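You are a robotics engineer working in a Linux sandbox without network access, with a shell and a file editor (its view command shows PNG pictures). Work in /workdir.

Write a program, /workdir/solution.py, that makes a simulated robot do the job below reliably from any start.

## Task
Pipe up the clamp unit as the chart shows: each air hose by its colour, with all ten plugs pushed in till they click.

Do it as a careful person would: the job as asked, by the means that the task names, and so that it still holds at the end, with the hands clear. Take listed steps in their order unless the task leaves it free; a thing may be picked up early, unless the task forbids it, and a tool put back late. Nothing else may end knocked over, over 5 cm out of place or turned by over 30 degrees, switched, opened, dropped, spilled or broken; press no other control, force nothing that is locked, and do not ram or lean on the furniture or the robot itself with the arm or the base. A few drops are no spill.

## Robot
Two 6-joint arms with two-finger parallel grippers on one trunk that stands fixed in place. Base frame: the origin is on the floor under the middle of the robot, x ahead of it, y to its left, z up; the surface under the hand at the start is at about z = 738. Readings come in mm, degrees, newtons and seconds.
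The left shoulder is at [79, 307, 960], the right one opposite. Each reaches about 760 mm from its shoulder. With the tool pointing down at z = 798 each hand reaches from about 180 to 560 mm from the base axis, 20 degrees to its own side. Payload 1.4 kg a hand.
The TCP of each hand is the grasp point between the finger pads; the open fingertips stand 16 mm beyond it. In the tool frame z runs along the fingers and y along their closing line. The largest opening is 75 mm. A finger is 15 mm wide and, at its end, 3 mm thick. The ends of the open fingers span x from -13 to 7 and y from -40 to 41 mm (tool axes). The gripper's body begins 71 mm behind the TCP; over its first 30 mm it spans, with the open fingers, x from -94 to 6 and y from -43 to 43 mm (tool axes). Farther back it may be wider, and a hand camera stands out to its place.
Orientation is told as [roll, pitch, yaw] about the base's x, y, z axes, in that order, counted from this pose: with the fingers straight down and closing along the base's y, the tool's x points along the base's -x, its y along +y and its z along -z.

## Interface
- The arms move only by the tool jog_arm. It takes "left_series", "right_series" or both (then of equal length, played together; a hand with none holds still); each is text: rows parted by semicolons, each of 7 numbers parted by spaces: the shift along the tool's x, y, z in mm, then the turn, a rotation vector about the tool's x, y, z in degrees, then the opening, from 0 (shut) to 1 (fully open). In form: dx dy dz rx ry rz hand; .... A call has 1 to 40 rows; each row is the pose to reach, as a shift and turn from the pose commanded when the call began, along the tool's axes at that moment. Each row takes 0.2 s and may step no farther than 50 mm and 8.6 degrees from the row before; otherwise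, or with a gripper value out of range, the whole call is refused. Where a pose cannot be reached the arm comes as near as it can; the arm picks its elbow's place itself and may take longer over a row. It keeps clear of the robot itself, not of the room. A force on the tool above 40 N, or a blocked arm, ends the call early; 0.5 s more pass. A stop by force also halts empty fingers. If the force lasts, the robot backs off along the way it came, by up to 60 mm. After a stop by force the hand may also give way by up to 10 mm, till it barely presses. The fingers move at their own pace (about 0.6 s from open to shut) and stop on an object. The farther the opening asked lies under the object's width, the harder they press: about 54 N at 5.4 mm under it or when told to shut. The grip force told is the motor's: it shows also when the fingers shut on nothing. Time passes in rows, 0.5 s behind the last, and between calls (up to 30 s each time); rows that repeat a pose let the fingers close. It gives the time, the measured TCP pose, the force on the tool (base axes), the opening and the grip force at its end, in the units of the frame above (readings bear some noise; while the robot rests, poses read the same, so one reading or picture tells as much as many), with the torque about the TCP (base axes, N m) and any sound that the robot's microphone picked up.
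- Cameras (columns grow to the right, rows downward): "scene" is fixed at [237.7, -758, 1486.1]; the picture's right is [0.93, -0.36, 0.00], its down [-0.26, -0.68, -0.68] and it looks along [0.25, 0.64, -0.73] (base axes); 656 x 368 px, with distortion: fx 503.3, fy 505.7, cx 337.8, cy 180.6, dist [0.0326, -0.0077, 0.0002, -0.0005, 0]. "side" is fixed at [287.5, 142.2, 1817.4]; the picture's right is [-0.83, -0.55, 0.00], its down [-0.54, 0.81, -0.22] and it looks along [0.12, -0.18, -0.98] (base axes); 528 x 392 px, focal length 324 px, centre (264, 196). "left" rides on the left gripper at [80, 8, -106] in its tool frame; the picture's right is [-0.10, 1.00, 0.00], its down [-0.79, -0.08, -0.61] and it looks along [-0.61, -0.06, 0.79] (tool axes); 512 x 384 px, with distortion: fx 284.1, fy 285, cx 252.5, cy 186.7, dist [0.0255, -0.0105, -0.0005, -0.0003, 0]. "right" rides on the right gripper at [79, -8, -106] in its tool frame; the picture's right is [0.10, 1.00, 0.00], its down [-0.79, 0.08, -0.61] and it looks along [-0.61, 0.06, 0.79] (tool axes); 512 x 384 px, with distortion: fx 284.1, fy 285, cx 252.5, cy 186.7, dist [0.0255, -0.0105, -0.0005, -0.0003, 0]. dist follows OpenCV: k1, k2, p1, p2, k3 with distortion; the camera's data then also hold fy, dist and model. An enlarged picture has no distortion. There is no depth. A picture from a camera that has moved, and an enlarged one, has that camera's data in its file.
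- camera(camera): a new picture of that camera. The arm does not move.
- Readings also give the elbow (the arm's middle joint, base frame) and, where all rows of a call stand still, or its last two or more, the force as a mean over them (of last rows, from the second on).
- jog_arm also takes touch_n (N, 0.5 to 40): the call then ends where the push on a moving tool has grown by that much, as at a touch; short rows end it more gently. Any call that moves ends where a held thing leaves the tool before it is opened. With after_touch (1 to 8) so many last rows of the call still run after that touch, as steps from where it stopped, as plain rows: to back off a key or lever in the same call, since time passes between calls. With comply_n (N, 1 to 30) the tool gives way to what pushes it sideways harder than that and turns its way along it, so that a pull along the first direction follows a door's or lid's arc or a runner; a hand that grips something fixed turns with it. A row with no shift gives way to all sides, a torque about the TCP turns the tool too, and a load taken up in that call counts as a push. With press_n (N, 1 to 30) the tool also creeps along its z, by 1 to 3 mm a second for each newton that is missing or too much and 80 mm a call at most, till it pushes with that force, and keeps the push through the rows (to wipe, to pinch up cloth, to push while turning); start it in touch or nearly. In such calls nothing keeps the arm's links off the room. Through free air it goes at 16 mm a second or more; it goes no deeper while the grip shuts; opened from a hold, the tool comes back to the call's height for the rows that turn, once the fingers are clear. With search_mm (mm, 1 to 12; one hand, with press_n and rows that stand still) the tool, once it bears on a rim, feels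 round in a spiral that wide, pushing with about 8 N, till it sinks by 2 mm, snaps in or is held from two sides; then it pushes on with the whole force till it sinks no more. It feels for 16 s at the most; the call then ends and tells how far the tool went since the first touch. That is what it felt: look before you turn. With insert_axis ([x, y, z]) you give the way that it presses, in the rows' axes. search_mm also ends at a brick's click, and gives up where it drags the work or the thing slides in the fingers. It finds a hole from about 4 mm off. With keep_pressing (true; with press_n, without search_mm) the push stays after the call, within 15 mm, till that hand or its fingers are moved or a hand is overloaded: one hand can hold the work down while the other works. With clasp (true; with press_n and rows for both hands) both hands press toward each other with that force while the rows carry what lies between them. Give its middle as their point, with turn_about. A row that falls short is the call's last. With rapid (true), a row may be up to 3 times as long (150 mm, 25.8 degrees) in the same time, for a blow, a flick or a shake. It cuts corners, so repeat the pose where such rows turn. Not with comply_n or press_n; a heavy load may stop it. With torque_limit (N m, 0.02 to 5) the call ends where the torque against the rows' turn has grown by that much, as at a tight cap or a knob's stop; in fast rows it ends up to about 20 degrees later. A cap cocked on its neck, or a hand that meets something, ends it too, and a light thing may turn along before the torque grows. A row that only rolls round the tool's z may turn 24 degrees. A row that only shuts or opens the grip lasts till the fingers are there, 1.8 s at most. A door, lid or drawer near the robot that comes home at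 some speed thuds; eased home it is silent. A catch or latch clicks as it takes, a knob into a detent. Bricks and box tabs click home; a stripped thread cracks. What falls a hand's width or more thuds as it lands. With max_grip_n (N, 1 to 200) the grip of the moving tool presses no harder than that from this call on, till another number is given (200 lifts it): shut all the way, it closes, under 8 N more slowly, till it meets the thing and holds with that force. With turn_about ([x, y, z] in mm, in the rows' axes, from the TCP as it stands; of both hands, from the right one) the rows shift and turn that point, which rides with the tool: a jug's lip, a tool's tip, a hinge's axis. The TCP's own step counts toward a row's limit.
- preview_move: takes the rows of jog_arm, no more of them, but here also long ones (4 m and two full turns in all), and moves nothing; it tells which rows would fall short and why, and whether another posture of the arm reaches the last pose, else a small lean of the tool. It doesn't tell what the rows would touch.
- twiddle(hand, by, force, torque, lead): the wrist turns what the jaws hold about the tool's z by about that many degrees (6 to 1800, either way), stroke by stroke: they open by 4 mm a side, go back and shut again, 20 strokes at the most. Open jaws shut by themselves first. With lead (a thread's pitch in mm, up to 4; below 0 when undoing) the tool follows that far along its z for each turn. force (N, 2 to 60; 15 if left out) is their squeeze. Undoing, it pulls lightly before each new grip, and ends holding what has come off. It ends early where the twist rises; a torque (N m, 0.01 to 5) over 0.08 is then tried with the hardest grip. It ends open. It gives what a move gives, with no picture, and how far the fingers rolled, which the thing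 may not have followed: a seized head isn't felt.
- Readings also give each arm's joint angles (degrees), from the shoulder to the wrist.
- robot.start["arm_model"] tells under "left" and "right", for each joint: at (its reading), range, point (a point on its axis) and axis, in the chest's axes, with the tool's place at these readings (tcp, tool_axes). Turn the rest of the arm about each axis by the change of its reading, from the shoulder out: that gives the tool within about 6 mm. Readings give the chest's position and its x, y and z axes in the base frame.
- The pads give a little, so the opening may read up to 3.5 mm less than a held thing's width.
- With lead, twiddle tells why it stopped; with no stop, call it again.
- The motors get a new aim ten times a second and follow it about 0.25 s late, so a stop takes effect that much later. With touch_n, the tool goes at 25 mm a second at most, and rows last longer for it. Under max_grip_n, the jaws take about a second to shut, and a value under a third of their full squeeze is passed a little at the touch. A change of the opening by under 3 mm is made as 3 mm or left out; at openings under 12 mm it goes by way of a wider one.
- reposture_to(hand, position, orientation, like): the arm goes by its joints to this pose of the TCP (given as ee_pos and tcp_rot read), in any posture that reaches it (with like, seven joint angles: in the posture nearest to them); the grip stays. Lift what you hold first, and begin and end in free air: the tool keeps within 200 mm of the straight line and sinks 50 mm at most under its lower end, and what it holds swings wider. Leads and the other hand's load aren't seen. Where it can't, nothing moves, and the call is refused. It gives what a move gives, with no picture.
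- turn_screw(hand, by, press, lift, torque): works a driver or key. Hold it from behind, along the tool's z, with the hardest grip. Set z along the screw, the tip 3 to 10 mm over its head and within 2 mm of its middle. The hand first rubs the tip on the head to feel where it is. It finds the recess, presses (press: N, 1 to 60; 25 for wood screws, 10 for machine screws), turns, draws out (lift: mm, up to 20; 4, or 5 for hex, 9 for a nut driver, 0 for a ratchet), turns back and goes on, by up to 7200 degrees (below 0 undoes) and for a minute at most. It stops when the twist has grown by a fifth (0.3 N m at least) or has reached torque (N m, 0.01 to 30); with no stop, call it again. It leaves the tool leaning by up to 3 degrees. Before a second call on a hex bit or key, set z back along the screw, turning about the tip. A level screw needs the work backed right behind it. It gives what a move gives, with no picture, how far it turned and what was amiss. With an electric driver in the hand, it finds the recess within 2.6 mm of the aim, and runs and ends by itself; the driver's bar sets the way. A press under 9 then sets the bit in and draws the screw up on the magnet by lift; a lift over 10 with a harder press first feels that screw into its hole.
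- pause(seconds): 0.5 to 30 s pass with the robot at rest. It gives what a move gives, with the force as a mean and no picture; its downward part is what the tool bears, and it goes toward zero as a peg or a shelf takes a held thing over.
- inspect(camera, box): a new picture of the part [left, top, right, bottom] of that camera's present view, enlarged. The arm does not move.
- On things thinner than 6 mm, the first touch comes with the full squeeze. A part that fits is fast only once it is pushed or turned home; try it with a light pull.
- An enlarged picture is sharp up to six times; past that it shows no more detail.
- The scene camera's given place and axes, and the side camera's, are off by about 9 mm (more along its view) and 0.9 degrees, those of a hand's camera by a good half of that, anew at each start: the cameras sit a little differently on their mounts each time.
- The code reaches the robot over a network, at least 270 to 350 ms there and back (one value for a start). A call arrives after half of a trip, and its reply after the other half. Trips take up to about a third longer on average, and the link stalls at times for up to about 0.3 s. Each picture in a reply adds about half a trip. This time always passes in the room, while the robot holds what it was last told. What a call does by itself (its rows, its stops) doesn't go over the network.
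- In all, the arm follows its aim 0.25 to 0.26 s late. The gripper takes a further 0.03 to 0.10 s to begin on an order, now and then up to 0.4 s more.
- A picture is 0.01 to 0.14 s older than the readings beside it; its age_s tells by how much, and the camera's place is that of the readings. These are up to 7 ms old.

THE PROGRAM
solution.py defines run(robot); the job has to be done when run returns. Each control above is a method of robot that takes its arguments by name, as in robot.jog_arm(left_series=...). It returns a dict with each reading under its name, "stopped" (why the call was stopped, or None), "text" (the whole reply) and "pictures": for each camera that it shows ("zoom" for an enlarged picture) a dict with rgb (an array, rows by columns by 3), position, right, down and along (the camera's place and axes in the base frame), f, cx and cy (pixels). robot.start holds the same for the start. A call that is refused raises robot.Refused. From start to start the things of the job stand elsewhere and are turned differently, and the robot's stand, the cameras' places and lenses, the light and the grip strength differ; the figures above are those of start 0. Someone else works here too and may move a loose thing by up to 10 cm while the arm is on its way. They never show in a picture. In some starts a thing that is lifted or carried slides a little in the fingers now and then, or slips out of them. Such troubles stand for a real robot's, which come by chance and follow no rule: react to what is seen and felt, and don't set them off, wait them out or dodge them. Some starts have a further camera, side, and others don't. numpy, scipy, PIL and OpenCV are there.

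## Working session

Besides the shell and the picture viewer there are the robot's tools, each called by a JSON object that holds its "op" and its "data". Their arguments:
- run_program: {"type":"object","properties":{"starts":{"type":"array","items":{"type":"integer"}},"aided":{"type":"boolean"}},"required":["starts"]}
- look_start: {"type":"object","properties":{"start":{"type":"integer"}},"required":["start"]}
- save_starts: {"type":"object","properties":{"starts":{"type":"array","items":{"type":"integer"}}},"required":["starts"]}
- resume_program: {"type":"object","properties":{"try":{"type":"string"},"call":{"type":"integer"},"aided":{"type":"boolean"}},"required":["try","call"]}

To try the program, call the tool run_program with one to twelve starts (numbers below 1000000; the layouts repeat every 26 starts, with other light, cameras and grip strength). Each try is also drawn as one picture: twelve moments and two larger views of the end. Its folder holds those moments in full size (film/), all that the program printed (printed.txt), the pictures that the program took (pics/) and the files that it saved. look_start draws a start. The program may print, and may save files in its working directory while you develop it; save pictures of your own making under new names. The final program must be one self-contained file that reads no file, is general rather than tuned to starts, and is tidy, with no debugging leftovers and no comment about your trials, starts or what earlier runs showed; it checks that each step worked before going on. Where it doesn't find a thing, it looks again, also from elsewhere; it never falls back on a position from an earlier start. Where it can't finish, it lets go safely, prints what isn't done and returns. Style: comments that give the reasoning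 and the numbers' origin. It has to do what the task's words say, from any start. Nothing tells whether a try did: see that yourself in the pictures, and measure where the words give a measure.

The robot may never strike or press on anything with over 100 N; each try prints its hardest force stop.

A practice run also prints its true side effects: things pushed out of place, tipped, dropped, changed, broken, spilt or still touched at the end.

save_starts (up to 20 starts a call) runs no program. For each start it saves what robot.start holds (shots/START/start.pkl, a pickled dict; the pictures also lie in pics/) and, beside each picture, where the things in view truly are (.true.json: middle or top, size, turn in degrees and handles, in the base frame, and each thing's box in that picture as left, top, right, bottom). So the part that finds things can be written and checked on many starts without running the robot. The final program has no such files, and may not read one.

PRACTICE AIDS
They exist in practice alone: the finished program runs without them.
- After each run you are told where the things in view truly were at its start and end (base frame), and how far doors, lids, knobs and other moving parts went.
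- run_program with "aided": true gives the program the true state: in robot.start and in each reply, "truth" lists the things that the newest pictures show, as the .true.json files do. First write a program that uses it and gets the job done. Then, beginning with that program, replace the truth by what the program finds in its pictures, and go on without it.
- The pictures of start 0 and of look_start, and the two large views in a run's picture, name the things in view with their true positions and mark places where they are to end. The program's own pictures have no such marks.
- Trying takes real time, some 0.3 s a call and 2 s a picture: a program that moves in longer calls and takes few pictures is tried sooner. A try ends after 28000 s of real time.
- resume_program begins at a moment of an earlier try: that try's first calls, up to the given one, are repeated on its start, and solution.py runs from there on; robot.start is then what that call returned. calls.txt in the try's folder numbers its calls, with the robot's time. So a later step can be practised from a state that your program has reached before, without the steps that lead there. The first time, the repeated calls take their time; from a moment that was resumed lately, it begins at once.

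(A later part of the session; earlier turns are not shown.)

```bash
cd /workdir; cat src/g_plan.py
```

```text
# ---------------------------------------------------------------------------
# Ways to take a plug and to set it into a port.
# ---------------------------------------------------------------------------
SLANTS = (50, 52, 55, 58, 62)       # between fingers and plug; at 58 the camera sees the plug square on
SKEWS = (0, 14, -14, 28, -28)   # with more, the hexagon would wedge between the pads by its corners
OPENING = 32.0                  # 7 mm to spare on each side of a plug
IMPOSSIBLE = 900.0              # a cost
GRIP_POINT = np.array([-3.0, 0, 11.5])              # where a plug's axis passes between the pads
FINGER_CORNERS = np.array([[-6, 0, 16.3], [7, 0, 16.3]])
GRIP_HEIGHT = 2.5               # on the plug; it keeps the fingertips 3.5 mm off the port when the plug is home
SPAN = 332.0                    # from plug to plug of a lying hose

# Slants and grip heights that serve to shift a hose, though not to set its plug in. A plug holds
# the first bit of its hose off the table, and a slanting hand sees the plug from farther along.
HOSE_PINCHES = ((90, 35), (105, 35), (75, 35), (120, 35), (60, 47), (52, 58))
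PLUG_PINCHES = ((90, 4), (105, 4), (75, 4), (64, 4))
BACK_PINCHES = ((-90, 4), (-108, 4), (-72, 4))      # with the hose on the camera's side


def ideal_hold(colour, slant, height=GRIP_HEIGHT):
    """A plug in the tool frame: across the fingers' ends, its nipple on the camera's side."""
    angle = np.radians(slant)
    axis = np.array([-np.sin(angle), 0, -np.cos(angle)])
    return Plug(colour, GRIP_POINT - height * axis, frame_round(axis, -UP))


def tool_for(held, p, axis, towards):
    """The tool pose that puts the held plug at p with this axis, the hand lying in the given direction."""
    R = frame_round(axis, towards) @ frame_round(held.axis, -UP).T
    return p - R @ held.p, R


def heading(degrees):
    return apply(about(2, np.radians(degrees)), [1.0, 0, 0])


SIDES = heading(np.arange(0, 360, 2.0))


def from_above(axes, roll):
    """Directions square to these axes, rolled about them out of the highest."""
    return apply(turn(np.c_[roll] * axes), frame_round(axes, UP)[..., 0])


def way_out(R):
    """The direction in which open fingers leave a plug: back and up, but not sideways."""
    return unit(UP - R[..., 2, 1:2] * R[..., 1] - R[..., 2])


def lies_flat(plug):
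    return abs(plug.axis[2]) < 0.15 and plug.p[2] < FLAT_RADIUS + 3


def grip_height(hold):
    return (GRIP_POINT - hold.p) @ hold.axis


def skew_cost(skew, axes):
    """Fingers that come askew turn the plug as they shut; a raised one then slips by up to 8 degrees of slant."""
    return (skew / 6) ** 2 + 2 * abs(skew) * (axes[..., 2] > 0.2)


def berth(hold):
    """How far round the plug the hand has to keep from the way that a begun hose takes to its other port.

    Nearer, the hose bends into the slot between the fingers and is drawn taut over the hand's body.
    Their back edges have a slant of 47 degrees; each degree more lets the hose clear them by three more."""
    return np.interp(angle_between(hold.axis, -UP), (50, 62), (88, 52))


def winding(obstacles, hold, now, then):
    """A cost for going from one pose to another, each given by the plug's place and axis and the hand's side.

    A hand that crosses the way of a begun hose winds it round itself. Nor can it go round by the side
    that faces away from the shoulder: the wrist does not roll so far."""
    if not obstacles.anchor:                        # half a turn makes a hose that is begun afresh lean the other way
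        return 80 * (now[1][..., 2] > 0.9) * (1 + np.sum(now[2] * then[2], -1))
    anchor = port_top(obstacles.anchor)
    middle = hold.axis[0] * (anchor - obstacles.arm.model.shoulder())
    hand, later = (bearing(apply(turn(unit(np.cross(axes, UP)) * angle_between(axes, UP)[..., None]), sides), middle)
                   for _, axes, sides in (now, then))
    swing = bearing(anchor - then[0], anchor - now[0])                  # near half a turn it might go either way round
    angle = (hand - bearing(anchor - now[0], middle)) % 360 + later - hand - swing
    short = berth(hold) - np.minimum(angle, 360 - angle)
    return 1.5 * np.maximum(0, short) ** 2 + np.maximum(0, short + 25) ** 2 / 25 + np.maximum(0, abs(swing) - 110) ** 2 / 10


def onward(obstacles, hold, costs, port, places, axes, sides):
    """The cost of going on from each of these grasps. With a port to go to, costs holds one for each of the SIDES."""
    if port is None:
        return costs
    now = [each[..., None, :] for each in (places, axes, sides)]
    return (costs + winding(obstacles, hold, now, (port_top(port), UP, SIDES))).min(-1)


class Reach:
    """The open hand set round each of many plugs, or round one from many sides. A skew adds to the arm's reach."""

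    def __init__(self, obstacles, hold, places, axes, sides, skew):
        radius = CORNER_RADIUS if grip_height(hold) < NECK else HOSE_RADIUS
        self.opening = OPENING + 1.5 * (radius - CORNER_RADIUS) + 0.4 * abs(skew)
        R = tool_for(hold, places, apply(turn(skew * sides), axes), sides)[1]
        spots = places + grip_height(hold) * axes
        p = spots - R @ GRIP_POINT
        # A hand that leans sideways meets the table with its lower finger. That finger then
        # comes up to 4 mm nearer to the plug; beyond this the hand has to stop short.
        corners = np.vstack([FINGER_CORNERS + [0, side * (self.opening / 2 + 2.5), 0] for side in (-1, 1)])
        sunk, lean = np.maximum(0, 0.7 - p[:, 2] - (R[:, 2] @ corners.T).min(1)), R[:, 2, 1]
        aside = np.clip(sunk * lean / (lean ** 2 + 0.01), -4, 4)
        self.short = (sunk - aside * lean) / np.maximum(sides[:, 2], 0.1)
        p += aside[:, None] * R[..., 1] + self.short[:, None] * sides
        p[self.short > 3.5] = np.nan
        self.spots, self.grounded = apply(np.swapaxes(R, 1, 2), spots - p), sunk > 0
        self.q, self.above = (obstacles.arm.model.joints(p + back * way_out(R), R) for back in (0, 40))
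        self.cost = obstacles.unease(self.q, self.opening) + skew_cost(skew, axes) + aside ** 2 / 2 + 10 * self.short ** 2
        good = self.cost < IMPOSSIBLE
        between = np.array([(x, y, z) for x, z in ((4, 14), (-5, 14), (-16, 6), (-30, -6))
                            for y in np.linspace(-0.5, 0.5, 8) * self.opening])
        caught = ball_distance(p[good, None] + between @ np.swapaxes(R[good], 1, 2), obstacles.strangers)
        self.cost[good] += 0.5 * obstacles.unease(self.above[good], self.opening) + 30 * np.clip(2 - caught.min(1), 0, 6)
        self.cost[~good] = np.inf


class Grasp:
    """The best way for one arm to take a loose plug, in one of the given holds, each with its own cost."""

    def __init__(self, obstacles, plug, holds, port=None, near=None):
        self.arm, self.plug, self.holds, self.port, self.cost = obstacles.arm, plug, holds, port, np.inf
        self.colour, self.place = plug.colour, np.r_[plug.p[:2], FLAT_RADIUS] if lies_flat(plug) else plug.p
        self.axis = axis = unit(plug.axis * [1, 1, 0]) if lies_flat(plug) else plug.axis
        roll = np.arange(0, 360, 5.0)
        sides = heading(roll) @ frame_round(axis, plug.R[:, 0]).T
        side_costs = (obstacles.bad_luck(self.place, sides) + 10 * (1 - sides[:, 2])
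                      + 3 * np.sin(np.radians(6 * roll)) ** 2)          # the pads meet flats or corners squarely
        holds = [(hold, side_costs + onward(obstacles, hold, costs, port, self.place, axis, sides))
                 for hold, costs in holds]
        for skew, (hold, costs) in itertools.product(SKEWS, holds):
            if costs.min() + skew_cost(skew, axis) > min(self.cost, IMPOSSIBLE):
                continue
            reach = Reach(obstacles, hold, self.place, axis, sides, skew)
            cost = reach.cost + costs
            if near is not None:
                cost += 0.3 * np.nan_to_num(abs(reach.q - near).max(1))
            k = cost.argmin()
            if cost[k] < self.cost:
                self.cost, self.side, self.hold, self.opening = cost[k], sides[k], hold, reach.opening
                self.q, self.above, self.spot, self.grounded = reach.q[k], reach.above[k], reach.spots[k], reach.grounded[k]


def lanes(obstacles):
    """Places and axes for a plug whose hose is laid down afresh, with a cost for lying near other things."""
    if obstacles.anchor:
        foot, outward = port_top(obstacles.anchor) * [1, 1, 0], heading(np.arange(-110, 111, 5.0))
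        places, axes = foot + LANDING * outward + LANDED_HEIGHT * UP, unit(UP - outward)
        line = np.concatenate([np.linspace(places + TIP * axes, places - TIP * axes, 4, axis=1),
                               np.linspace(30 * outward, 130 * outward, 20, axis=1) + foot + 152 * UP], 1)
        keep = (abs(places[:, 1]) < 330) & ((places[:, 0] > UNIT_EDGE) | (abs(foot[1]) > 90) & (foot[0] == 0))
    else:
        x, y, angle, end = grid(range(140, 320, 12), range(-310, 430, 24), range(-30, 31, 10), (-90, 90))
        places, axes = np.c_[x, y, np.full(len(x), FLAT_RADIUS)], heading(angle + end)
        line = np.linspace(places + TIP * axes, places + (SPAN - TIP) * axes, 26, axis=1)
        keep = np.all(abs((places + SPAN * axes)[:, :2] - [228, 55]) < [92, 366], 1)    # between unit and chart
    costs = (np.clip(22 - ball_distance(line[keep], obstacles.strangers), 0, 22) ** 2).sum(1) / 40
    # To get beside the unit, the hanging end has to pass over it, and it might catch in an arch.
    return places[keep], axes[keep], costs + (places[keep, 0] < UNIT_EDGE) * (80 + len(obstacles.arches))


def rolls_for(axes, most):
    """How far the hand may be rolled about plugs with these axes. A raised one can be held from the side."""
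    most = 120 if axes[0, 2] > 0.1 else most
    return np.linspace(-most, most, 2 * int(np.ceil(most / 15)) + 1)


def ease_of_taking(obstacles, holds, port, places, axes, costs):
    """Adds to each lane's cost that of taking the plug from there. Lanes that cannot be among the best are left out."""
    lane, roll = grid(range(len(costs)), rolls_for(axes, 10))
    totals, lane = np.full(len(costs), np.inf), lane.astype(int)
    places, axes = places[lane], axes[lane]
    sides = from_above(axes, roll)
    holds = holds if obstacles.anchor else holds[3:]            # a flatter hand would all but touch the table
    hold, later = min(((hold, onward(obstacles, hold, each, port, places, axes, sides)) for hold, each in holds),
                      key=lambda option: np.minimum(option[1], IMPOSSIBLE).mean())
    costs = costs[lane] + later + obstacles.bad_luck(places, sides)
    for skew in SKEWS:
        rows = costs + skew_cost(skew, axes[0]) < np.minimum(totals[lane], min(totals.min() + 60, IMPOSSIBLE))
        if rows.any():
            reach = Reach(obstacles, hold, places[rows], axes[rows], sides[rows], skew)
            # The plug will lie some 10 mm off, so the elbow should keep some reach in store.
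            stretch = np.maximum(0, 55 - np.nan_to_num(reach.q[:, 2])) ** 2 / 20
            np.minimum.at(totals, lane[rows], costs[rows] + reach.cost + stretch)
    return totals


def laying(obstacles, grasp, hold, places, axes, costs):
    """Cost and posture of the best way to lay a plug, which this grasp has taken, at one of these places."""
    options = []
    for roll in rolls_for(axes, 42):
        sides = from_above(axes, roll)
        q = obstacles.arm.model.joints(*tool_for(hold, places + (4 + min(abs(roll), 40) / 8) * UP, axes, sides))
        cost = (costs + obstacles.without_own().unease(q, OPENING) / 2 + obstacles.bad_luck(places, sides)
                + winding(obstacles, hold, (grasp.place, grasp.axis, grasp.side), (places, axes, sides))
                + min(abs(roll), 40) / 5 + np.nan_to_num(abs(q - grasp.q)[:, 5]) / 20)
        options.append((cost.min(), q[cost.argmin()]))
    return min(options, key=lambda option: option[0])


def pinching(obstacles, plug, pinches):
    """The best of these pinches for taking a hose at this plug."""
    return Grasp(obstacles, plug, [(ideal_hold(plug.colour, slant, height), abs(abs(slant) - 90) / 3 + max(0, height - 35))
                                   for slant, height in pinches])


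class Shift:
    """The best way for one arm to take a hose at this plug by one of the pinches, and to lay it in one of the lanes."""

    def __init__(self, obstacles, plug, pinches, targets):
        self.arm, self.colour, self.targets = obstacles.arm, plug.colour, targets
        self.grasp = pinching(obstacles, plug, pinches)
        self.cost = self.grasp.cost
        if self.cost < IMPOSSIBLE:
            self.cost += laying(obstacles, self.grasp, self.grasp.hold, *targets)[0]


class Rake:
    """The best way for one arm to draw a far hose nearer, with its shut fingertips set down behind it."""

    def __init__(self, obstacles, colour, curve, other_curves):
        self.arm, self.colour, self.cost = obstacles.arm, colour, np.inf
        for k, share in itertools.product(range(2, len(curve) - 2, 3), (1, 0.55)):
            across = unit(np.cross(UP, curve[k + 2] - curve[k - 2]))
            way = unit(-np.sign(across[0]) * across - [1, 0, 0])
            start = curve[k] * [1, 1, 0] - 16 * way
            length = share * min((start[0] - 165) / -way[0], 220)       # nearer, the ports would be in the hand's way
            if length < 40 or curve[k, 2] > 25:
                continue
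            steps = np.arange(0, length, 4)
            met = steps[ball_distance(start + np.outer(steps, way), as_balls(other_curves, 0)) < 12]
            if len(met) and met[0] > 70:                                # stop short of the next hose if that helps
                length, met = met[0] - 25, []
            stroke = start + np.outer(np.linspace(0, length, 8), way)
            q = self.postures(obstacles, np.vstack([start + 35 * UP + 10 * way, stroke, stroke[-1] + 45 * UP]))
            room = 0 if q is None else obstacles.gaps(q, 0.0)[2].min()
            if room < 15:                                               # the camera would hook into an arch
                continue
            cost = (obstacles.unease(q, 0.0).mean() / 2 + (k - len(curve) // 2) ** 2 / 8 + 150 * (len(met) > 0)
                    + 1500 / length + max(0, 40 - room) ** 2 / 5 + obstacles.bad_luck(start, way))
            if cost < self.cost:
                self.cost, self.place, self.side, self.q = cost, start, way, q

    def postures(self, obstacles, places):
        """For each place of the fingertips the steepest hand that reaches it, its flat side towards the hose."""
        model = self.arm.model
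        out = unit((places - model.shoulder()) * [1, 1, 0])[:, None]
        pitch = np.radians(np.arange(0, 58, 0.25))[:, None]
        options = []
        for flip in (1, -1):
            R = frame_round(np.sin(pitch) * out - np.cos(pitch) * UP, flip * np.cross(UP, out))
            q = model.joints(places[:, None] + 4.4 * UP - 13 * R[..., 2], R)
            merit = np.where(in_range(q, 4), np.minimum(q[..., 2], 45) - 10 * pitch[:, 0], -np.inf)
            if np.isfinite(merit.max(1)).all():
                options.append(q[np.arange(len(q)), merit.argmax(1)])
        return min(options, key=lambda q: obstacles.unease(q, 0.0).sum(), default=None)


class Restart:
    """Giving up a begun hose whose free end is not to be had: its plug will be pulled out and set in afresh."""

    def __init__(self, colour):
        self.colour, self.cost = colour, 0


def push_lead(arm, q, point, force):
    """How far the command has to lead the joints for this point of the tool to push with this force."""
    return levers(arm.sign, q, point) @ (arm.model.axes @ force) / 1000 / STIFFNESS


def bear_down(arm, q, held, force, askance=0.0):
    """The lead that pushes the held plug down, and by the share askance away from the robot.

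    The command then lies far beyond the hand, and the robot has to accept that pose, too: so its room is told."""
    lead = push_lead(arm, q, held.at(COLLAR), force * (askance * arm.model.axes[0] - UP))
    lead += arm.lead(np.clip(lead, -1, 1))
    return lead, np.min([self_clearance(arm, q + share * lead) for share in (0.4, 0.7, 1)], 0)


def overreach(arm, q, command):
    """Over 1 where the robot, after half a second, takes the arm for blocked: at 195 mm or 27 degrees of lead."""
    shift = forward(arm.sign, command)[0] - forward(arm.sign, q)[0]
    return np.maximum(norm(shift) / 195, abs(command - q).max(-1) / 27)


def setting(obstacles, held, port):
    """The cost of setting this plug into the port with the hand on each of the SIDES."""
    arm = obstacles.arm
    p, R = tool_for(held, seated_plug(held.colour, port).p, UP, SIDES)
    q = arm.model.joints(p, R)
    cost = obstacles.unease(q, OPENING) + 0.3 * obstacles.unease(arm.model.joints(p + 40 * UP, R), OPENING)
    valid = cost < IMPOSSIBLE
    q = q[valid]
    lead, room = bear_down(arm, q, held, 28)        # a plug takes up to 25 N
    cost[valid] += (100 * np.maximum(0, 6 - bear_down(arm, q, held, 28, 0.28)[1]) + 2 * np.maximum(0, 10 - room)
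                    + 100 * np.maximum(0, overreach(arm, q, q + lead) - 1) ** 2)
    return np.where(cost < IMPOSSIBLE, cost + obstacles.bad_luck(port_top(port), SIDES), np.inf)


def hanging_end(axes):
    """From a held plug with this axis to the tip of the one that hangs from it, as a weighted elastic rod bends."""
    return 110 * unit(axes * [1, 1, 0]) - (200 + 1.07 * angle_between(axes, UP))[..., None] * UP


def over_port(arm, held, port, side):
    return arm.model.joints(*tool_for(held, seated_plug(held.colour, port).p + 45 * UP, UP, side))


def leaning(obstacles, held, spot, outward, later):
    """A posture, not far from the later one, in which the hose leans outward and would hang down to about this spot."""
    rng = np.random.default_rng(0)
    # What is tried: the plug's tilt, the way that it leans, the hand's roll about it, and a miss of the spot.
    lowest, highest = (15, -360, -105, -300, -300, -300), (90, 360, 105, 300, 300, 300)
    trials = rng.uniform(lowest, highest, (30000, 6))
    trials[:, 3:] *= rng.uniform(0, 0.6, (len(trials), 1))
    for scatter in (12, 5, 0):
        tilt, way, roll, miss = *trials.T[:3], trials[:, 3:]
        axes = turn(tilt[:, None] * heading(way + 90)) @ UP
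        q = obstacles.arm.model.joints(*tool_for(held, spot + miss - hanging_end(axes), axes, from_above(axes, roll)))
        cost = ((angle_between(heading(way), outward) / 12) ** 2 + norm(miss) / 2 + 0.3 * abs(q - later).max(1)
                + np.maximum(0, min(0, UNIT_EDGE - spot[0]) - miss[:, 0]) + np.maximum(0, 40 - tilt))
        best = np.argsort(np.where(in_range(q, 5), cost, np.inf))[:1000]
        cost = np.nan_to_num(cost[best]) + obstacles.unease(q[best], OPENING)
        best = best[np.argsort(cost)[:20]]
        trials = np.clip(np.tile(trials[best], (200, 1)) + scatter * rng.normal(size=(4000, 6)), lowest, highest)
    return q[best[0]] if cost.min() < IMPOSSIBLE else later
```

```bash
cd /workdir; cat src/e_arm.py src/a_head.py
```

```text
# ---------------------------------------------------------------------------
# An arm: its calibration and its motion.
# ---------------------------------------------------------------------------
class Trouble(Exception):
    """A step did not work out; the caller looks again and tries another way."""


class Caught(Trouble):
    """The hand is held fast or has run into something: it had better let go than try again."""


class Calibration:
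    """Ties an arm's joint readings and its camera to the unit's frame.

    The spreads and the droop below come from one common fit to many such calibrations."""

    # What is fitted, each with its spread: the unit's place and turn, the joints' zeros,
    # and the camera's shift and turn on its mount.
    SPREAD = np.r_[300, 300, 15, 0.3, 0.25, 60, 0.01, 0.2, 0.25, 2.2, 1.4, 1.8, 4.5, 4.5, 4.5, 0.3, 0.4, 0.1]
    MIDDLE, LEAN = np.array([350.0, 0, 738]), turn([0, 1, 0])      # the table, as the readings have it
    DROOP_PER_TORQUE = np.array([0, 0.035, 0.025, 0.05, 0.25, 0])
    SLACK = np.array([0, 0.32, 0.06, 0.29, 0.08, 0])               # taken up by the arm's weight
    PLAY = np.array([0.19, 0.09, 0.12, 0.28, 0.3, 0.21])           # left to chance at each stop

    def __init__(self, sign, camera_place, camera_axes):
        self.sign, self.nominal = sign, (camera_place, camera_axes)
        self.sightings = []
        self.use(np.zeros(len(self.SPREAD)))

    def use(self, x):
        self.x = x
        self.origin, self.axes = self.MIDDLE + x[:3], self.LEAN @ turn([*x[3:5], 0]) @ turn(x[5] * UP)
        self.camera_place = self.nominal[0] + x[12:15]
        self.camera_axes = turn(x[15:18]) @ self.nominal[1]

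    def place_unit(self, in_base, in_unit):
        """Set the unit's place roughly from one view that is posed in both frames."""
        axes = in_base.R @ in_unit.R.T
        sight = axes @ -in_unit.p
        origin = in_base.p + sight * (self.MIDDLE[2] - in_base.p[2]) / sight[2]
        self.use(np.r_[origin - self.MIDDLE, 0, 0, np.degrees(np.arctan2(axes[1, 0], axes[0, 0])), self.x[6:]])

    def joint_error(self, q):
        torque = gravity_torque(self.sign, q)
        return self.x[6:12] + self.DROOP_PER_TORQUE * torque + self.SLACK * np.tanh(torque / 0.2)

    def to_unit(self, points):
        return (points - self.origin) @ self.axes

    def shoulder(self):
        return self.to_unit(BASE_AXIS * [1, self.sign, 1])

    def tool(self, q):
        p, R, _, _ = forward(self.sign, q + self.joint_error(q))
        return self.to_unit(p), self.axes.T @ R

    def camera(self, q):
        p, R = self.tool(q)
        return p + R @ self.camera_place, R @ self.camera_axes

    def joints(self, p, R):
        """The readings at which the tool truly has this pose."""
        q = inverse(self.sign, p @ self.axes.T + self.origin, self.axes @ R)
        return q - self.joint_error(q - self.x[6:12])

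    def add(self, q, view, points, pixels):
        """Take in that these points of the unit were seen at these pixels, and fit anew."""
        # A mark is found to 0.15 pixels; the play of the joints moves all marks of a view together.
        nudged = np.array([view.moved(*self.camera(q + nudge)).project(points).ravel()
                           for nudge in [np.zeros(6), *np.diag(self.PLAY)]])
        play = nudged[1:] - nudged[0]
        weight = np.linalg.inv(np.linalg.cholesky(0.15 ** 2 * np.eye(pixels.size) + play.T @ play))
        self.sightings.append((q, view, points, pixels, weight))
        self.fit()
        errors = [norm(miss).mean() for miss in self.misses()]
        if len(errors) > 4 and max(errors) > 8:     # play accounts for 4 pixels at most: the marks were mixed up
            del self.sightings[int(np.argmax(errors))]
            self.fit()

    def misses(self):
        cameras = self.camera(np.array([sighting[0] for sighting in self.sightings]))
        return [view.moved(p, R).project(marks) - seen
                for (_, view, marks, seen, _), p, R in zip(self.sightings, *cameras)]

    def fit(self):
        def residual(x):
            self.use(x)
            weighted = [sighting[-1] @ miss.ravel() for sighting, miss in zip(self.sightings, self.misses())]
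            return np.concatenate([*weighted, x / self.SPREAD])

        x = least_squares(residual, self.x, x_scale=self.SPREAD, max_nfev=10).x
        self.use(least_squares(residual, x, x_scale=self.SPREAD, loss="soft_l1", f_scale=2.5, max_nfev=15).x)


# Measured on the arms: a joint's torque in N m for each degree that the command leads it, the
# leads at which friction lets it turn backwards and forwards, and how exactly it then stops.
STIFFNESS = np.radians([80, 80, 80, 10, 10, 10])
LEADS = np.array([[-0.3, -1.65, -1.1, -0.95, -0.8, -0.7], [0.3, 1.2, 0.65, 1.05, 0.95, 0.7]])
SCATTER = np.array([0.1, 0.2, 0.25, 0.2, 0.15, 0.15])
RUN_UP = 0.8                                        # a joint that breaks loose jumps by about half of this
FULL_OPENING = 75.0


class Arm:
    """Drives one arm by joint angles and keeps track of the pose last commanded."""

    def __init__(self, robot, side, sounds):
        self.robot, self.side, self.sounds = robot, side, sounds
        self.sign = 1 if side == "right" else -1
        self.read(robot.start)
        self.camera = Camera(robot, side)
        p, R = forward(self.sign, self.q)[:2]
        self.model = Calibration(self.sign, (self.camera.p - p) @ R, R.T @ self.camera.R)
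        self.opening = min(self.width, FULL_OPENING)
        self.leads = LEADS.copy()
        self.resync()

    def read(self, reply):
        # The third joint angle is a dummy. The others are rounded, which the TCP's place makes up for.
        told = np.delete(np.array(reply[self.side + "_joint angles"], float), 2)
        rest = reply[self.side + "_ee_pos"] - forward(self.sign, told)[0]
        self.q = told + np.degrees(rest @ np.linalg.pinv(levers(self.sign, told, np.zeros(3)), 0.1))
        self.width = reply[self.side + "_grip_width"]
        self.force = np.array(reply[self.side + "_wrist_force"], float)
        self.sounds.update(sound for sound in ("snap", "pop") if sound in str(reply.get("heard")))

    def resync(self):
        """Rows count from the commanded pose, which is never told: so command the present one."""
        self.command = self.q.copy()
        p, R = forward(self.sign, self.command)[:2]
        angles = Rotation.from_matrix(R @ TOOL_DOWN).as_euler("xyz", degrees=True)
        try:
            self.read(self.robot.reposture_to(hand=self.side, position=p.tolist(), orientation=angles.tolist(),
                                              like=np.insert(self.command, 2, 0).tolist()))
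        except self.robot.Refused:
            pass                                    # then the measured pose is the best guess

    def pose(self):
        return self.model.tool(self.q)

    def series(self, commands):
        p0, R0 = forward(self.sign, self.command)[:2]
        p, R = forward(self.sign, np.array(commands))[:2]
        rows = np.c_[(p - p0) @ R0, turn_vector(R0.T @ R), np.full(len(p), self.opening / FULL_OPENING)]
        return {self.side + "_series": "; ".join(" ".join("%.3f" % value for value in row) for row in rows)}

    def play(self, commands, **options):
        """Send one row for each set of joint angles. False if the robot cut them short."""
        for first in range(0, len(commands), 40):
            part = commands[first:first + 40]
            try:
                reply = self.robot.jog_arm(**self.series(part), **options)
            except self.robot.Refused:
                return False
            self.read(reply)
            self.command = part[-1]
            if reply["stopped"] or "out of reach" in reply["text"]:
                self.resync()
                return False
        return True

    def spaced(self, waypoints, pace=1.0):
        """Rows through the waypoints, each within the 50 mm and 8.6 degrees that a row may take."""
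        rows, last = [], self.command
        for q in waypoints:
            p, R = forward(self.sign, np.linspace(last, q, 11))[:2]
            steps = max(norm(np.diff(p, axis=0)).max() / 45,
                        norm(turn_vector(R[1:] @ R[:-1].transpose(0, 2, 1))).max() / 8)
            rows += list(np.linspace(last, q, int(10 * steps / pace) + 2)[1:])
            last = q
        return rows

    def lead(self, way=0.0):
        """The leads that turn the joints this way (-1 or 1), or leave them to their friction (0)."""
        return self.leads.mean(0) + way * (self.leads[1] - self.leads[0]) / 2

    def move(self, waypoints, pace=1.0):
        """Go through joint waypoints, and wait three rows for the joints to come to rest."""
        commands, last = [], self.q
        for q in waypoints:
            lead = self.lead(0.9 * np.clip((q - last) / 0.3, -1, 1))
            commands += [last + 0.05 * (q - last) + lead, q + lead]
            last = q
        return self.play(self.spaced(commands, pace) + 3 * commands[-1:])

    def creep(self, turns, free=True):
        """Turn some joints by a little. One that has less than RUN_UP to go first backs off upwards."""
        downwards = np.where(levers(self.sign, self.q, np.zeros(3))[:, 2] > 1, -1, 1)
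        short = (abs(turns) < RUN_UP) & (turns != 0)
        way = np.where(short, downwards, np.sign(turns))
        goal = self.q + turns
        start = np.where(short, goal - way * RUN_UP, self.q)
        back = 2 * [start + self.lead(-way * short)]
        forth = list(np.linspace(start, goal, 4) + self.lead(way))
        if self.play(self.spaced(back + forth) + 3 * forth[-1:]) and free:
            self.leads += 0.4 * np.clip(goal - self.q, -0.5, 0.5) * [way < 0, way > 0]
            self.leads = np.clip(self.leads, LEADS - 0.6, LEADS + 0.6)

    def sweeps(self, point):
        """For a degree of each joint: the shift of this point of the tool, then its turn, in the unit's frame."""
        axes = forward(self.sign, self.q)[3]
        return np.c_[np.radians(levers(self.sign, self.q, point)) @ self.model.axes, axes @ self.model.axes]

    def steer(self, point, change, gauges):
        """Shift and turn the tool about a point of it, using those few joints that will leave the least error.

        Each row of gauges is a direction of change divided by the error that can be borne in it."""
        effect, wanted = self.sweeps(point) @ gauges.T, gauges @ change
        options = []
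        for used in itertools.product((0, 1), repeat=6):
            part = effect * np.c_[list(used)]
            turns = np.linalg.solve(part @ part.T + 0.01 * np.eye(6), part @ wanted) * used
            error = np.sum((turns @ part - wanted) ** 2) + np.sum((SCATTER[:, None] * part) ** 2) + 0.01 * turns @ turns
            options.append((error, turns))
        self.creep(min(options[1:], key=lambda option: option[0])[1])

    def grip(self, opening, lead=0.0, **options):
        self.opening = opening
        return self.play(self.spaced(5 * [self.q + lead + self.lead(np.clip(4 * lead, -1, 1))]), **options)

    def photo(self, target=None, span=None):
        self.camera.p, self.camera.R = self.model.camera(self.q)
        return self.camera.photo(target, span)


"""Pipe up the clamp unit: five air hoses, ten push-in plugs.

Each arm first calibrates its joints and its hand camera against the labels and
port holes of the unit. All further work is done in the unit's own frame. A plug
is taken from the side, so that the hand camera sees its nipple in profile; it is
measured in the fingers, set into its port by eye and pushed until it snaps in.

Lengths are in mm, angles in degrees and forces in N, unless a comment says otherwise.
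"""
import collections
import contextlib
import copy
import functools
import itertools

import cv2
import numpy as np
from scipy.linalg import block_diag
from scipy.optimize import least_squares
from scipy.spatial.transform import Rotation

# ---------------------------------------------------------------------------
# The unit. Its frame has the origin on the table under port P, x away from the
# robot, y to the left and z up. The sizes were measured by photogrammetry.
# ---------------------------------------------------------------------------
PORTS = {"1": (0, 92), "2": (0, 46), "P": (0, 0), "3": (0, -46), "4": (0, -92),
         "CLAMP A": (75, 235), "CLAMP B": (75, 135), "OUT": (87, 35),
         "FEED A": (75, -135), "FEED B": (75, -235)}
PORT_TOP, BLOCK_TOP, PLATE_TOP = 38.3, 25.1, 4.1
UNIT_EDGE = 135.0               # the x beyond which a plug is well clear of the unit
KNOB = (82, -36, 35.6)

# What the chart says, the port of the back row first.
CHART = {"black": ("OUT", "P"), "red": ("CLAMP B", "2"), "blue": ("CLAMP A", "1"),
         "yellow": ("FEED A", "3"), "green": ("FEED B", "4")}

# White labels: centre, then half the size along x and y.
LABELS = ([((-27, y, BLOCK_TOP), (8.5, 8)) for y in (92, 46, 0, -46, -92)]
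          + [((52.5, y, BLOCK_TOP), (8.5, 8)) for y in (235, 135, -135, -235)]
          + [((64.5, 35, BLOCK_TOP), (8.5, 15))]
          + [((17, y, PLATE_TOP), (10, 35)) for y in (195, -195)])
HOLE_RADIUS = 4.3
MARKS = np.array([centre for centre, _ in LABELS] + [(*place, PORT_TOP) for place in PORTS.values()])

UP = np.array([0.0, 0.0, 1.0])


def port_top(name):
    return np.array([*PORTS[name], PORT_TOP])


# ---------------------------------------------------------------------------
# Small geometry. Everything takes stacks of vectors or matrices as well.
# ---------------------------------------------------------------------------
def norm(v):
    return np.linalg.norm(v, axis=-1)


def unit(v):
    v = np.asarray(v, float)
    return v / np.maximum(norm(v), 1e-9)[..., None]


def apply(R, v):
    return np.einsum("...ij,...j->...i", R, v)


def turn(vector):
    """Rotation matrix of a rotation vector in degrees."""
    vector = np.asarray(vector, float)
    flat = Rotation.from_rotvec(vector.reshape(-1, 3), degrees=True).as_matrix()
    return flat.reshape(vector.shape + (3,))


def turn_vector(R):
    return Rotation.from_matrix(R).as_rotvec(degrees=True)


def about(axis, angle):
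    """Rotation matrix about the coordinate axis 0, 1 or 2; the angle is in radians."""
    c, s = np.cos(angle), np.sin(angle)
    i, j = (axis + 1) % 3, (axis + 2) % 3
    R = np.zeros(np.shape(angle) + (3, 3))
    R[..., axis, axis] = 1
    R[..., i, i], R[..., i, j], R[..., j, i], R[..., j, j] = c, -s, s, c
    return R


def angle_between(a, b):
    return np.degrees(np.arccos(np.clip(np.sum(unit(a) * unit(b), -1), -1, 1)))


def bearing(directions, reference):
    """The angle from the reference to each direction as seen from above, between -180 and 180."""
    return np.degrees(np.arctan2(np.cross(reference, directions)[..., 2], (reference * directions)[..., :2].sum(-1)))


def grid(*axes):
    """All combinations of the given values, one flat array for each axis."""
    return [a.ravel().astype(float) for a in np.meshgrid(*axes, indexing="ij")]
```

```bash
cd /workdir; cat src/f_world.py
```

```text
# ---------------------------------------------------------------------------
# What stands in the way, and paths round it.
# ---------------------------------------------------------------------------
# Boxes in the unit's frame, as lowest and highest corner.
FIXTURES = np.array([
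    [[-95, -405, -300], [700, 1500, 0]],            # the tables
    [[-50, -295, 0], [118, 295, PLATE_TOP]],
    [[-40, -146, 0], [20, 146, BLOCK_TOP]],         # manifold and its coils
    [[54, -58, 0], [108, 58, BLOCK_TOP]],           # regulator
    [[42, 118, 0], [95, 280, BLOCK_TOP]],           # clamp cylinder
    [[42, -280, 0], [95, -118, BLOCK_TOP]],         # feed cylinder
    [[-900, -1200, -300], [700, -590, 110]],        # the lathe to the right: bed
    [[300, -1200, -300], [900, -490, 420]],         # and headstock
    [[55, 475, 0], [300, 900, 55]],                 # parts on the table to the left
    [[300, 560, 0], [700, 1100, 300]],              # and their chart
], float)
CHART_FOOT, CHART_NORMAL, CHART_HALF_WIDTH, CHART_HEIGHT = 345.0, unit([-0.83, 0, 0.56]), 225.0, 265.0
# The robot's own deck and trunk, in the base frame.
OWN_BODY = np.array([[[-300, -427, 792], [150, 427, 851]], [[-300, -100, 792], [-15, 100, 1600]]], float)
BODY_GAP = 14.0                                     # the robot refuses to come nearer to itself
LANDING, LANDED_HEIGHT = 225.0, 21.0                # where the free end of a begun hose rests, from its port


def hand_balls(opening):
    """Balls (x, y, z, radius) that fill the hand, in the tool frame; carved from pictures of it.

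    A finger is a triangular plate, whose long back edge runs beside the hose of a held plug."""
    balls = [(-44, 0, -115, 30), (-74, 0, -104, 17), (-82, 0, -80, 12), (-6, 0, -80, 12),
             (5, 0, -123, 8), (25, 0, -123, 8), (45, 0, -123, 8), (63, 0, -123, 8)]     # with the camera's stalk
    for side in (-1, 1):
        balls += [(x, side * (opening / 2 + r - 1.5), z, r) for x, z, r in (
            (-3, -30, 10), (2, -5, 6.5), (4, 13, 3), (-3.5, 13, 3), (-12.5, 6, 3.5), (-22, -2.5, 5),
            (-32, -13, 6.5), (-43, -24.5, 8), (-56, -36.5, 10), (-71, -49, 11.5), (-83, -60, 13))]
        balls += [(x, side * min(opening / 2 + 15, 31), -62, 12) for x in (-6, -44)]       # its slide
        balls += [(x, side * 31, -81, 12) for x in (-6, -82)]
    return np.array(balls, float)


def box_distance(points, boxes):
    outside = np.maximum(boxes[..., 0, :] - points, points - boxes[..., 1, :])
    return norm(np.maximum(outside, 0)) + np.minimum(outside.max(-1), 0)


def ball_distance(points, balls):
    """From each point to the nearest of the balls."""
    if len(balls) == 0:
        return np.full(points.shape[:-1], 1e3)
    flat, centres = points.reshape(-1, 3).astype(np.float32), balls[:, :3].astype(np.float32)
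    squares = (flat ** 2).sum(1)[:, None] - 2 * flat @ centres.T + (centres ** 2).sum(1)
    return (np.sqrt(np.maximum(squares, 0)) - balls[:, 3].astype(np.float32)).min(1).reshape(points.shape[:-1])


def as_balls(points, radius):
    points = np.reshape(points, (-1, 3))
    return np.c_[points, np.full(len(points), radius)]


def arm_balls(arm, q, opening):
    """Centres (base frame) and radii of balls that fill the arm from the elbow on."""
    p, R, points, axes = forward(arm.sign, q)
    elbow, wrist, knuckle = (points[..., i, :] for i in (2, 3, 4))
    camera = arm.model.camera_place - 13 * arm.model.camera_axes[:, 2]
    hand = np.vstack([hand_balls(opening), [*camera, 17]])
    links = [(knuckle, 36), (knuckle - 58 * arm.sign * axes[..., 4, :], 40), (wrist, 48), (elbow, 55)]
    links += [(wrist + k * (elbow - wrist), 45) for k in (0.25, 0.5, 0.75)]
    centres = np.concatenate([p[..., None, :] + hand[:, :3] @ np.swapaxes(R, -1, -2),
                              np.stack([centre for centre, _ in links], -2)], -2)
    return centres, np.r_[hand[:, 3], [radius for _, radius in links]]


def self_clearance(arm, q, opening=2 * CORNER_RADIUS):
    """How far a commanded posture is from those that the robot refuses, in mm; 3 mm count as a degree."""
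    centres, radii = arm_balls(arm, q, opening)
    post = np.hypot(centres[..., 0] - BASE_AXIS[0], abs(centres[..., 1]) + BASE_AXIS[1]) - 45
    post = np.maximum(post, centres[..., 2] - 1010)
    body = (np.minimum(box_distance(centres[..., None, :], OWN_BODY).min(-1), post) - radii).min(-1) - BODY_GAP
    return np.minimum(body, 3 * np.minimum(q - JOINT_LOW, JOINT_HIGH - q).min(-1))


def fixture_distance(points):
    chart = np.maximum((points - [CHART_FOOT, 0, 0]) @ CHART_NORMAL,
                       np.maximum(abs(points[..., 1]) - CHART_HALF_WIDTH, points[..., 2] - CHART_HEIGHT))
    boxes = box_distance(points.astype(np.float32)[..., None, :], FIXTURES.astype(np.float32)).min(-1)
    return np.minimum(boxes, chart)


class Obstacles:
    """The surroundings of one arm. Hard things must be kept clear of; soft ones (hoses) should be."""

    def __init__(self, arm, other, hard, arches, strangers, own, anchor, setbacks):
        self.arm, self.setbacks = arm, setbacks
        self.anchor = anchor                        # the port in which the hose in hand already sits, or None
        centres, radii = arm_balls(other, other.q, FULL_OPENING)
        upper_arm = np.linspace(*forward(other.sign, other.q)[2][1:3], 4)
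        self.hard = np.vstack([as_balls([port_top(name) - 9 * UP for name in PORTS], 11),
                               as_balls(KNOB - 14 * UP, 18),
                               np.c_[arm.model.to_unit(centres), radii + 30][radii > 8],
                               as_balls(arm.model.to_unit(np.vstack([upper_arm, centres[radii < 5]])), 60), *hard])
        self.arches = as_balls(arches, HOSE_RADIUS)                     # finished hoses, in which the hand could catch
        self.strangers = np.vstack([np.zeros((0, 4)), *strangers])      # the hoses other than the one in hand
        self.soft = np.vstack([self.strangers, *own])

    def without_own(self):
        """The same, once the hose in hand has been lifted away."""
        then = copy.copy(self)
        then.soft = self.strangers
        return then

    def balls(self, q, opening, load=None):
        """Centres and radii of the arm's balls in each posture. load holds further ones in the tool frame."""
        model = self.arm.model
        centres, radii = arm_balls(self.arm, q + model.joint_error(q), opening)
        if load is None:
            return model.to_unit(centres), radii
        p, R = model.tool(q)
        carried = p[..., None, :] + load[:, :3] @ np.swapaxes(R, -1, -2)
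        return np.concatenate([model.to_unit(centres), carried], -2), np.r_[radii, load[:, 3]]

    def ball_gaps(self, centres, radii):
        """From each ball to the hard things, to the soft ones and to the arches."""
        hard = np.minimum(fixture_distance(centres), ball_distance(centres, self.hard))
        return np.array([hard, ball_distance(centres, self.soft), ball_distance(centres, self.arches)]) - radii

    def gaps(self, q, opening, load=None):
        return self.ball_gaps(*self.balls(q, opening, load)).min(-1)

    def unease(self, q, opening):
        """A cost for working in each posture: from tight room, a hidden plug and joints near their stops."""
        cost = np.full(len(q), np.inf)
        valid = in_range(q, 2.5)
        q = q[valid]
        centres, radii = self.balls(q, opening, as_balls(np.linspace(self.arm.model.camera_place, 0, 9)[1:-1], 0))
        gaps, solid = self.ball_gaps(centres, radii), radii > 0
        hard, soft, arches = gaps[..., solid]
        in_sight = gaps[..., ~solid].min((0, 2))
        firmness = np.interp((centres[..., 2] - radii)[:, solid], (20, 80), (15, 3))    # a hose in the air gives way
        bulk = np.interp(radii[solid], (5, 12), (0.1, 1))               # the fingertips are steered by eye
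        own = self_clearance(self.arm, q)
        cost[valid] = ((np.maximum(0, 10 - hard) ** 2 @ bulk) / 8 + 1e3 * np.maximum(0, -hard.min(1))
                       + np.clip(3 - soft, 0, 20).sum(1) + (firmness * np.clip(-soft, 0, 30)).max(1)
                       + np.minimum(0, arches.min(1)) ** 2 + 3 * np.clip(7 - in_sight, 0, 12)
                       + (np.maximum(0, 12 - np.minimum(q - JOINT_LOW, JOINT_HIGH - q)) ** 2).sum(1) / 5
                       + np.maximum(0, 25 - own) ** 2 / 20 + 1e3 * np.maximum(0, 5 - own))
        return cost

    def nearly(self, p, R, extra_cost=None):
        """An easy posture in free air that comes near this pose."""
        noise = np.random.default_rng(0).normal(size=(1200, 6)) * np.linspace(0, 3, 1200)[:, None]
        places, axes = p + 30 * noise[:, :3], turn(10 * noise[:, 3:]) @ R
        q = self.arm.model.joints(places, axes)
        cost = self.unease(q, OPENING) + 5 * norm(noise) ** 2
        if extra_cost is not None:
            cost += extra_cost(places, axes)
        if cost.min() > IMPOSSIBLE:
            raise Trouble("no room for the %s arm to lift the hose" % self.arm.side)
        return q[cost.argmin()]

    def bad_luck(self, places, sides):
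        """A cost for coming at places from these sides, if that has gone wrong before."""
        return sum((norm(where - places) < 25) * (20 + 40 * np.exp(-(angle_between(sides, side) / 20) ** 2))
                   for arm, where, side in self.setbacks if arm is self.arm)

    def step_out(self, opening):
        """A posture 40 mm on, on the straight way that best leads the hand out from among the hoses, and that way."""
        rng = np.random.default_rng(len(self.setbacks))
        p, R = self.arm.pose()
        ways, turns = unit(rng.normal(size=(400, 3)) + UP), rng.normal(size=(400, 3)) / 12
        lengths = np.array([8, 16, 28, 40, 55, 70, 90])[:, None, None]
        q = self.arm.model.joints(p + lengths * ways, turn(lengths * turns) @ R)
        cost = self.unease(q.reshape(-1, 6), opening).reshape(len(lengths), -1)
        cost = (cost[:4].sum(0) + np.minimum(cost[4:], 300).sum(0) / 2 + 60 * norm(turns) - 30 * ways[:, 2]
                + 8 * self.bad_luck(p, ways))
        return (q[3, cost.argmin()], ways[cost.argmin()]) if np.isfinite(cost.min()) else (None, None)

    def path(self, start, goal, opening, load=None, extra_cost=None):
        """Joint waypoints from start to goal, the straight way bent at two places as needed."""
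        arm, rng = self.arm, np.random.default_rng(len(self.setbacks))
        p, R = arm.model.tool(np.linspace(start, goal, 4))
        blend = np.stack([np.interp(1.5 - 1.5 * np.cos(np.linspace(0, np.pi, 34)), range(4), row) for row in np.eye(4)], 1)

        def judge(bends):
            corners = np.concatenate([np.broadcast_to(start, (len(bends), 1, 6)), bends,
                                      np.broadcast_to(goal, (len(bends), 1, 6))], 1)
            q = blend @ corners
            hard, soft, arches = self.gaps(q, opening, load)
            own = self_clearance(arm, q, opening)
            places, axes = arm.model.tool(q)
            steps = norm(np.diff(places, axis=1)) + 1.5 * abs(np.diff(q, axis=1)).max(-1)
            # Friction takes the hand up to 20 mm off its path, so that much room is wanted.
            crowding = (np.maximum(0, 28 - hard) ** 2 / 25 + np.maximum(0, 22 - soft) ** 2 / 60
                        + np.maximum(0, 12 - arches) ** 2 / 5 + np.maximum(0, 18 - own) ** 2 / 20)
            if extra_cost is not None:
                crowding = crowding + extra_cost(places, axes)
            cost = (steps * (1 + (crowding[:, 1:] + crowding[:, :-1]) / 2)).sum(1)
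            breach = sum(np.maximum(0, min(least, gap[0, [0, -1]].min() - leeway) - gap.min(1))
                         for gap, least, leeway in ((hard, 8, 1), (arches, -2, 4), (own, 4, 1)))
            return cost + 1e4 * (breach > 0) + 1e3 * breach, breach, cost / steps.sum(1).clip(1)

        straight = np.linspace(start, goal, 4)[1:3]
        _, breach, excess = judge(straight[None])
        if breach[0] == 0 and excess[0] < 1.2:
            return [goal]
        seeds = [straight] + [arm.model.joints(p[pair] + lift * UP, R[pair])
                              for lift in (0, 40, 90, 150) for pair in ([1, 2], [0, 3], [0, 2], [1, 3])]
        bends = np.array([seed for seed in seeds if np.isfinite(seed).all()])
        for scatter in (14, 10, 7, 5, 3):
            best = bends[np.argsort(judge(bends)[0])[:5]]
            noise = rng.normal(size=(9, *best.shape)) * 0.6 + rng.normal(size=(9, len(best), 1, 6)) * 0.8
            bends = np.concatenate([best, *(best + scatter * noise * [0.6, 0.7, 0.9, 1.3, 1.3, 1.3])])
        cost, breach, _ = judge(bends)
        if breach[cost.argmin()] > 0:
            raise Trouble("no free way for the %s arm" % arm.side)
        return [*bends[cost.argmin()], goal]


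def in_range(q, margin):
    return np.all((q > JOINT_LOW + margin) & (q < JOINT_HIGH - margin), -1)


def viewpoints(obstacles, target, distances):
    """Free postures with the target in the part of the picture above the fingers, and their sight lines."""
    model = obstacles.arm.model
    roll, pitch, yaw, distance = grid(range(-45, 46, 15), range(-60, 46, 15), range(-180, 180, 20), distances)
    R = Rotation.from_euler("xyz", np.c_[roll, pitch, yaw], degrees=True).as_matrix() @ TOOL_DOWN
    sight = R @ model.camera_axes @ unit([0, -0.35, 1])
    q = model.joints(target - distance[:, None] * sight - R @ model.camera_place, R)
    keep = in_range(q, 5) & (sight[:, 2] < -0.3)
    q, sight = q[keep], sight[keep]
    hard, soft, _ = obstacles.gaps(q, 10.0)
    keep = (hard > 30) & (soft > 15) & (self_clearance(obstacles.arm, q) > 14)
    return q[keep], sight[keep]


def count_marks(arm, q):
    """How many of the unit's marks the hand camera would see well from each posture."""
    p, R = arm.model.camera(q)
    sight = unit(MARKS - p[:, None])
    local = sight @ R
    right, down = np.moveaxis(local[..., :2] / np.maximum(local[..., 2:], 0.01), -1, 0)
    clear_of_hand = down < np.minimum(0.3, 1.3 * abs(right) - 0.25)
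    return np.sum((abs(right) < 0.78) & (down > -0.55) & clear_of_hand & (sight[..., 2] < -0.55), 1)


def hose_curve(a, b):
    """Points along the hose between two plugs: a Bezier curve of the hose's length."""
    t = np.linspace(0, 1, 41)[:, None]
    handle = np.linspace(10, 300, 30)[:, None, None]
    curves = (a.at(HOSE_END) * (1 + 2 * t) * (1 - t) ** 2 + b.at(HOSE_END) * (3 - 2 * t) * t ** 2
              + 3 * handle * t * (1 - t) * (a.axis * (1 - t) + b.axis * t))
    curves[..., 2] = np.maximum(curves[..., 2], HOSE_RADIUS)
    return curves[abs(norm(np.diff(curves, axis=1)).sum(1) - HOSE_LENGTH).argmin()]


def trace_hose(view, colour, curve):
    """Shift the points of a guessed curve sideways onto the smoothest line of the hose's colour."""
    offsets = np.arange(-60, 61, 2.0)
    points = curve[:, None] + offsets[:, None] * unit(np.cross(UP, np.gradient(curve, axis=0)))[:, None]
    pixels = view.project(points)
    gain = lookup(blur(tint(view, colour), 1), pixels) * view.shows(pixels) - abs(offsets) / 600
    bends = (offsets[:, None] - offsets) ** 2 / 80
    total, links = -offsets ** 2 / 20, []
    for row in gain[1:]:
        links.append((total - bends).argmax(1))
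        total = (total - bends).max(1) + row
    chosen = [(total - offsets ** 2 / 20).argmax()]
    for link in links[::-1]:
        chosen.append(link[chosen[-1]])
    return points[np.arange(len(curve)), chosen[::-1]]


def lies_under(view, colour, hose, other):
    """Whether a hose loses its colour where the other crosses it. Each is given by its two plugs and its curve."""
    def middle_line(a, b, curve, start):
        corners = np.vstack([a.at(np.linspace(start, HOSE_END, 6)), curve, b.at(np.linspace(HOSE_END, start, 6))])
        return view.project(np.linspace(corners[:-1], corners[1:], 8).reshape(-1, 3))

    line, across = middle_line(*hose, BODY + 3), middle_line(*other, TIP)
    crossing = line[norm(line[:, None] - across).min(1) < 2 * view.f / norm(hose[0].p - view.p)]
    return len(crossing) > 0 and np.percentile(lookup(tint(view, colour), crossing), 30) < 0.5


def plug_balls(plug):
    return np.c_[plug.at(np.array([-21, -6, 1, 8, 20])), [4, 9, 9, 9, 5]]


def port_of(plug):
    """The port in which this plug stands, home or not, or None."""
    return next((port for port in CHART[plug.colour]
                 if plug.axis[2] > 0.9 and norm(plug.at(TIP + 4) - port_top(port)) < 13), None)


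def seated_plug(colour, port):
    return Plug(colour, port_top(port) - COLLAR * UP, np.eye(3), 1.0)


def landed_plug(colour, port, place):
    """The free end of a hose that sits in this port. It stands on its tip, a degree flatter for each mm farther off."""
    outward = (place - port_top(port)) * [1, 1, 0]
    tilt = np.radians(np.clip(45 + norm(outward) - LANDING, 25, 58))
    return Plug(colour, np.r_[place[:2], LANDED_HEIGHT], frame_round(UP - np.tan(tilt) * unit(outward), UP))


def spot_end(view, colour, port):
    """The free end of a hose that sits in this port, or None. Seen from behind, it is a mere blob of its colour."""
    angle, distance = grid(np.arange(-125, 125, 0.6), np.arange(-60, 55, 2.5) + LANDING)
    places = port_top(port) * [1, 1, 0] + distance[:, None] * heading(angle) + LANDED_HEIGHT * UP
    bodies = places + 5 * unit(UP - heading(angle))
    sight = unit(view.p - bodies)
    circle = heading(np.arange(0, 360, 20)) @ np.swapaxes(frame_round(sight, UP), 1, 2)
    core, rim, around = (lookup(tint(view, colour), view.project(bodies[:, None] + radius * circle)).mean(1)
                         for radius in (3, 6.5, 16))
    merit = ((core + 3 * rim) / 4 - around) * view.shows(view.project(bodies[:, None] + 16 * circle)).all(1)
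    if colour == "black":                           # the unit's own corners would pass for it
        merit *= places[:, 0] > UNIT_EDGE
    for name, height in itertools.product(PORTS if colour == "yellow" else [port], (-10, 5, 20)):
        merit *= norm(np.cross(port_top(name) + height * UP - bodies, sight)) > 12
    if merit.max() > 0.57:
        end = landed_plug(colour, port, places[merit.argmax()])
        return Plug(colour, end.p, end.R, 0.6)
```

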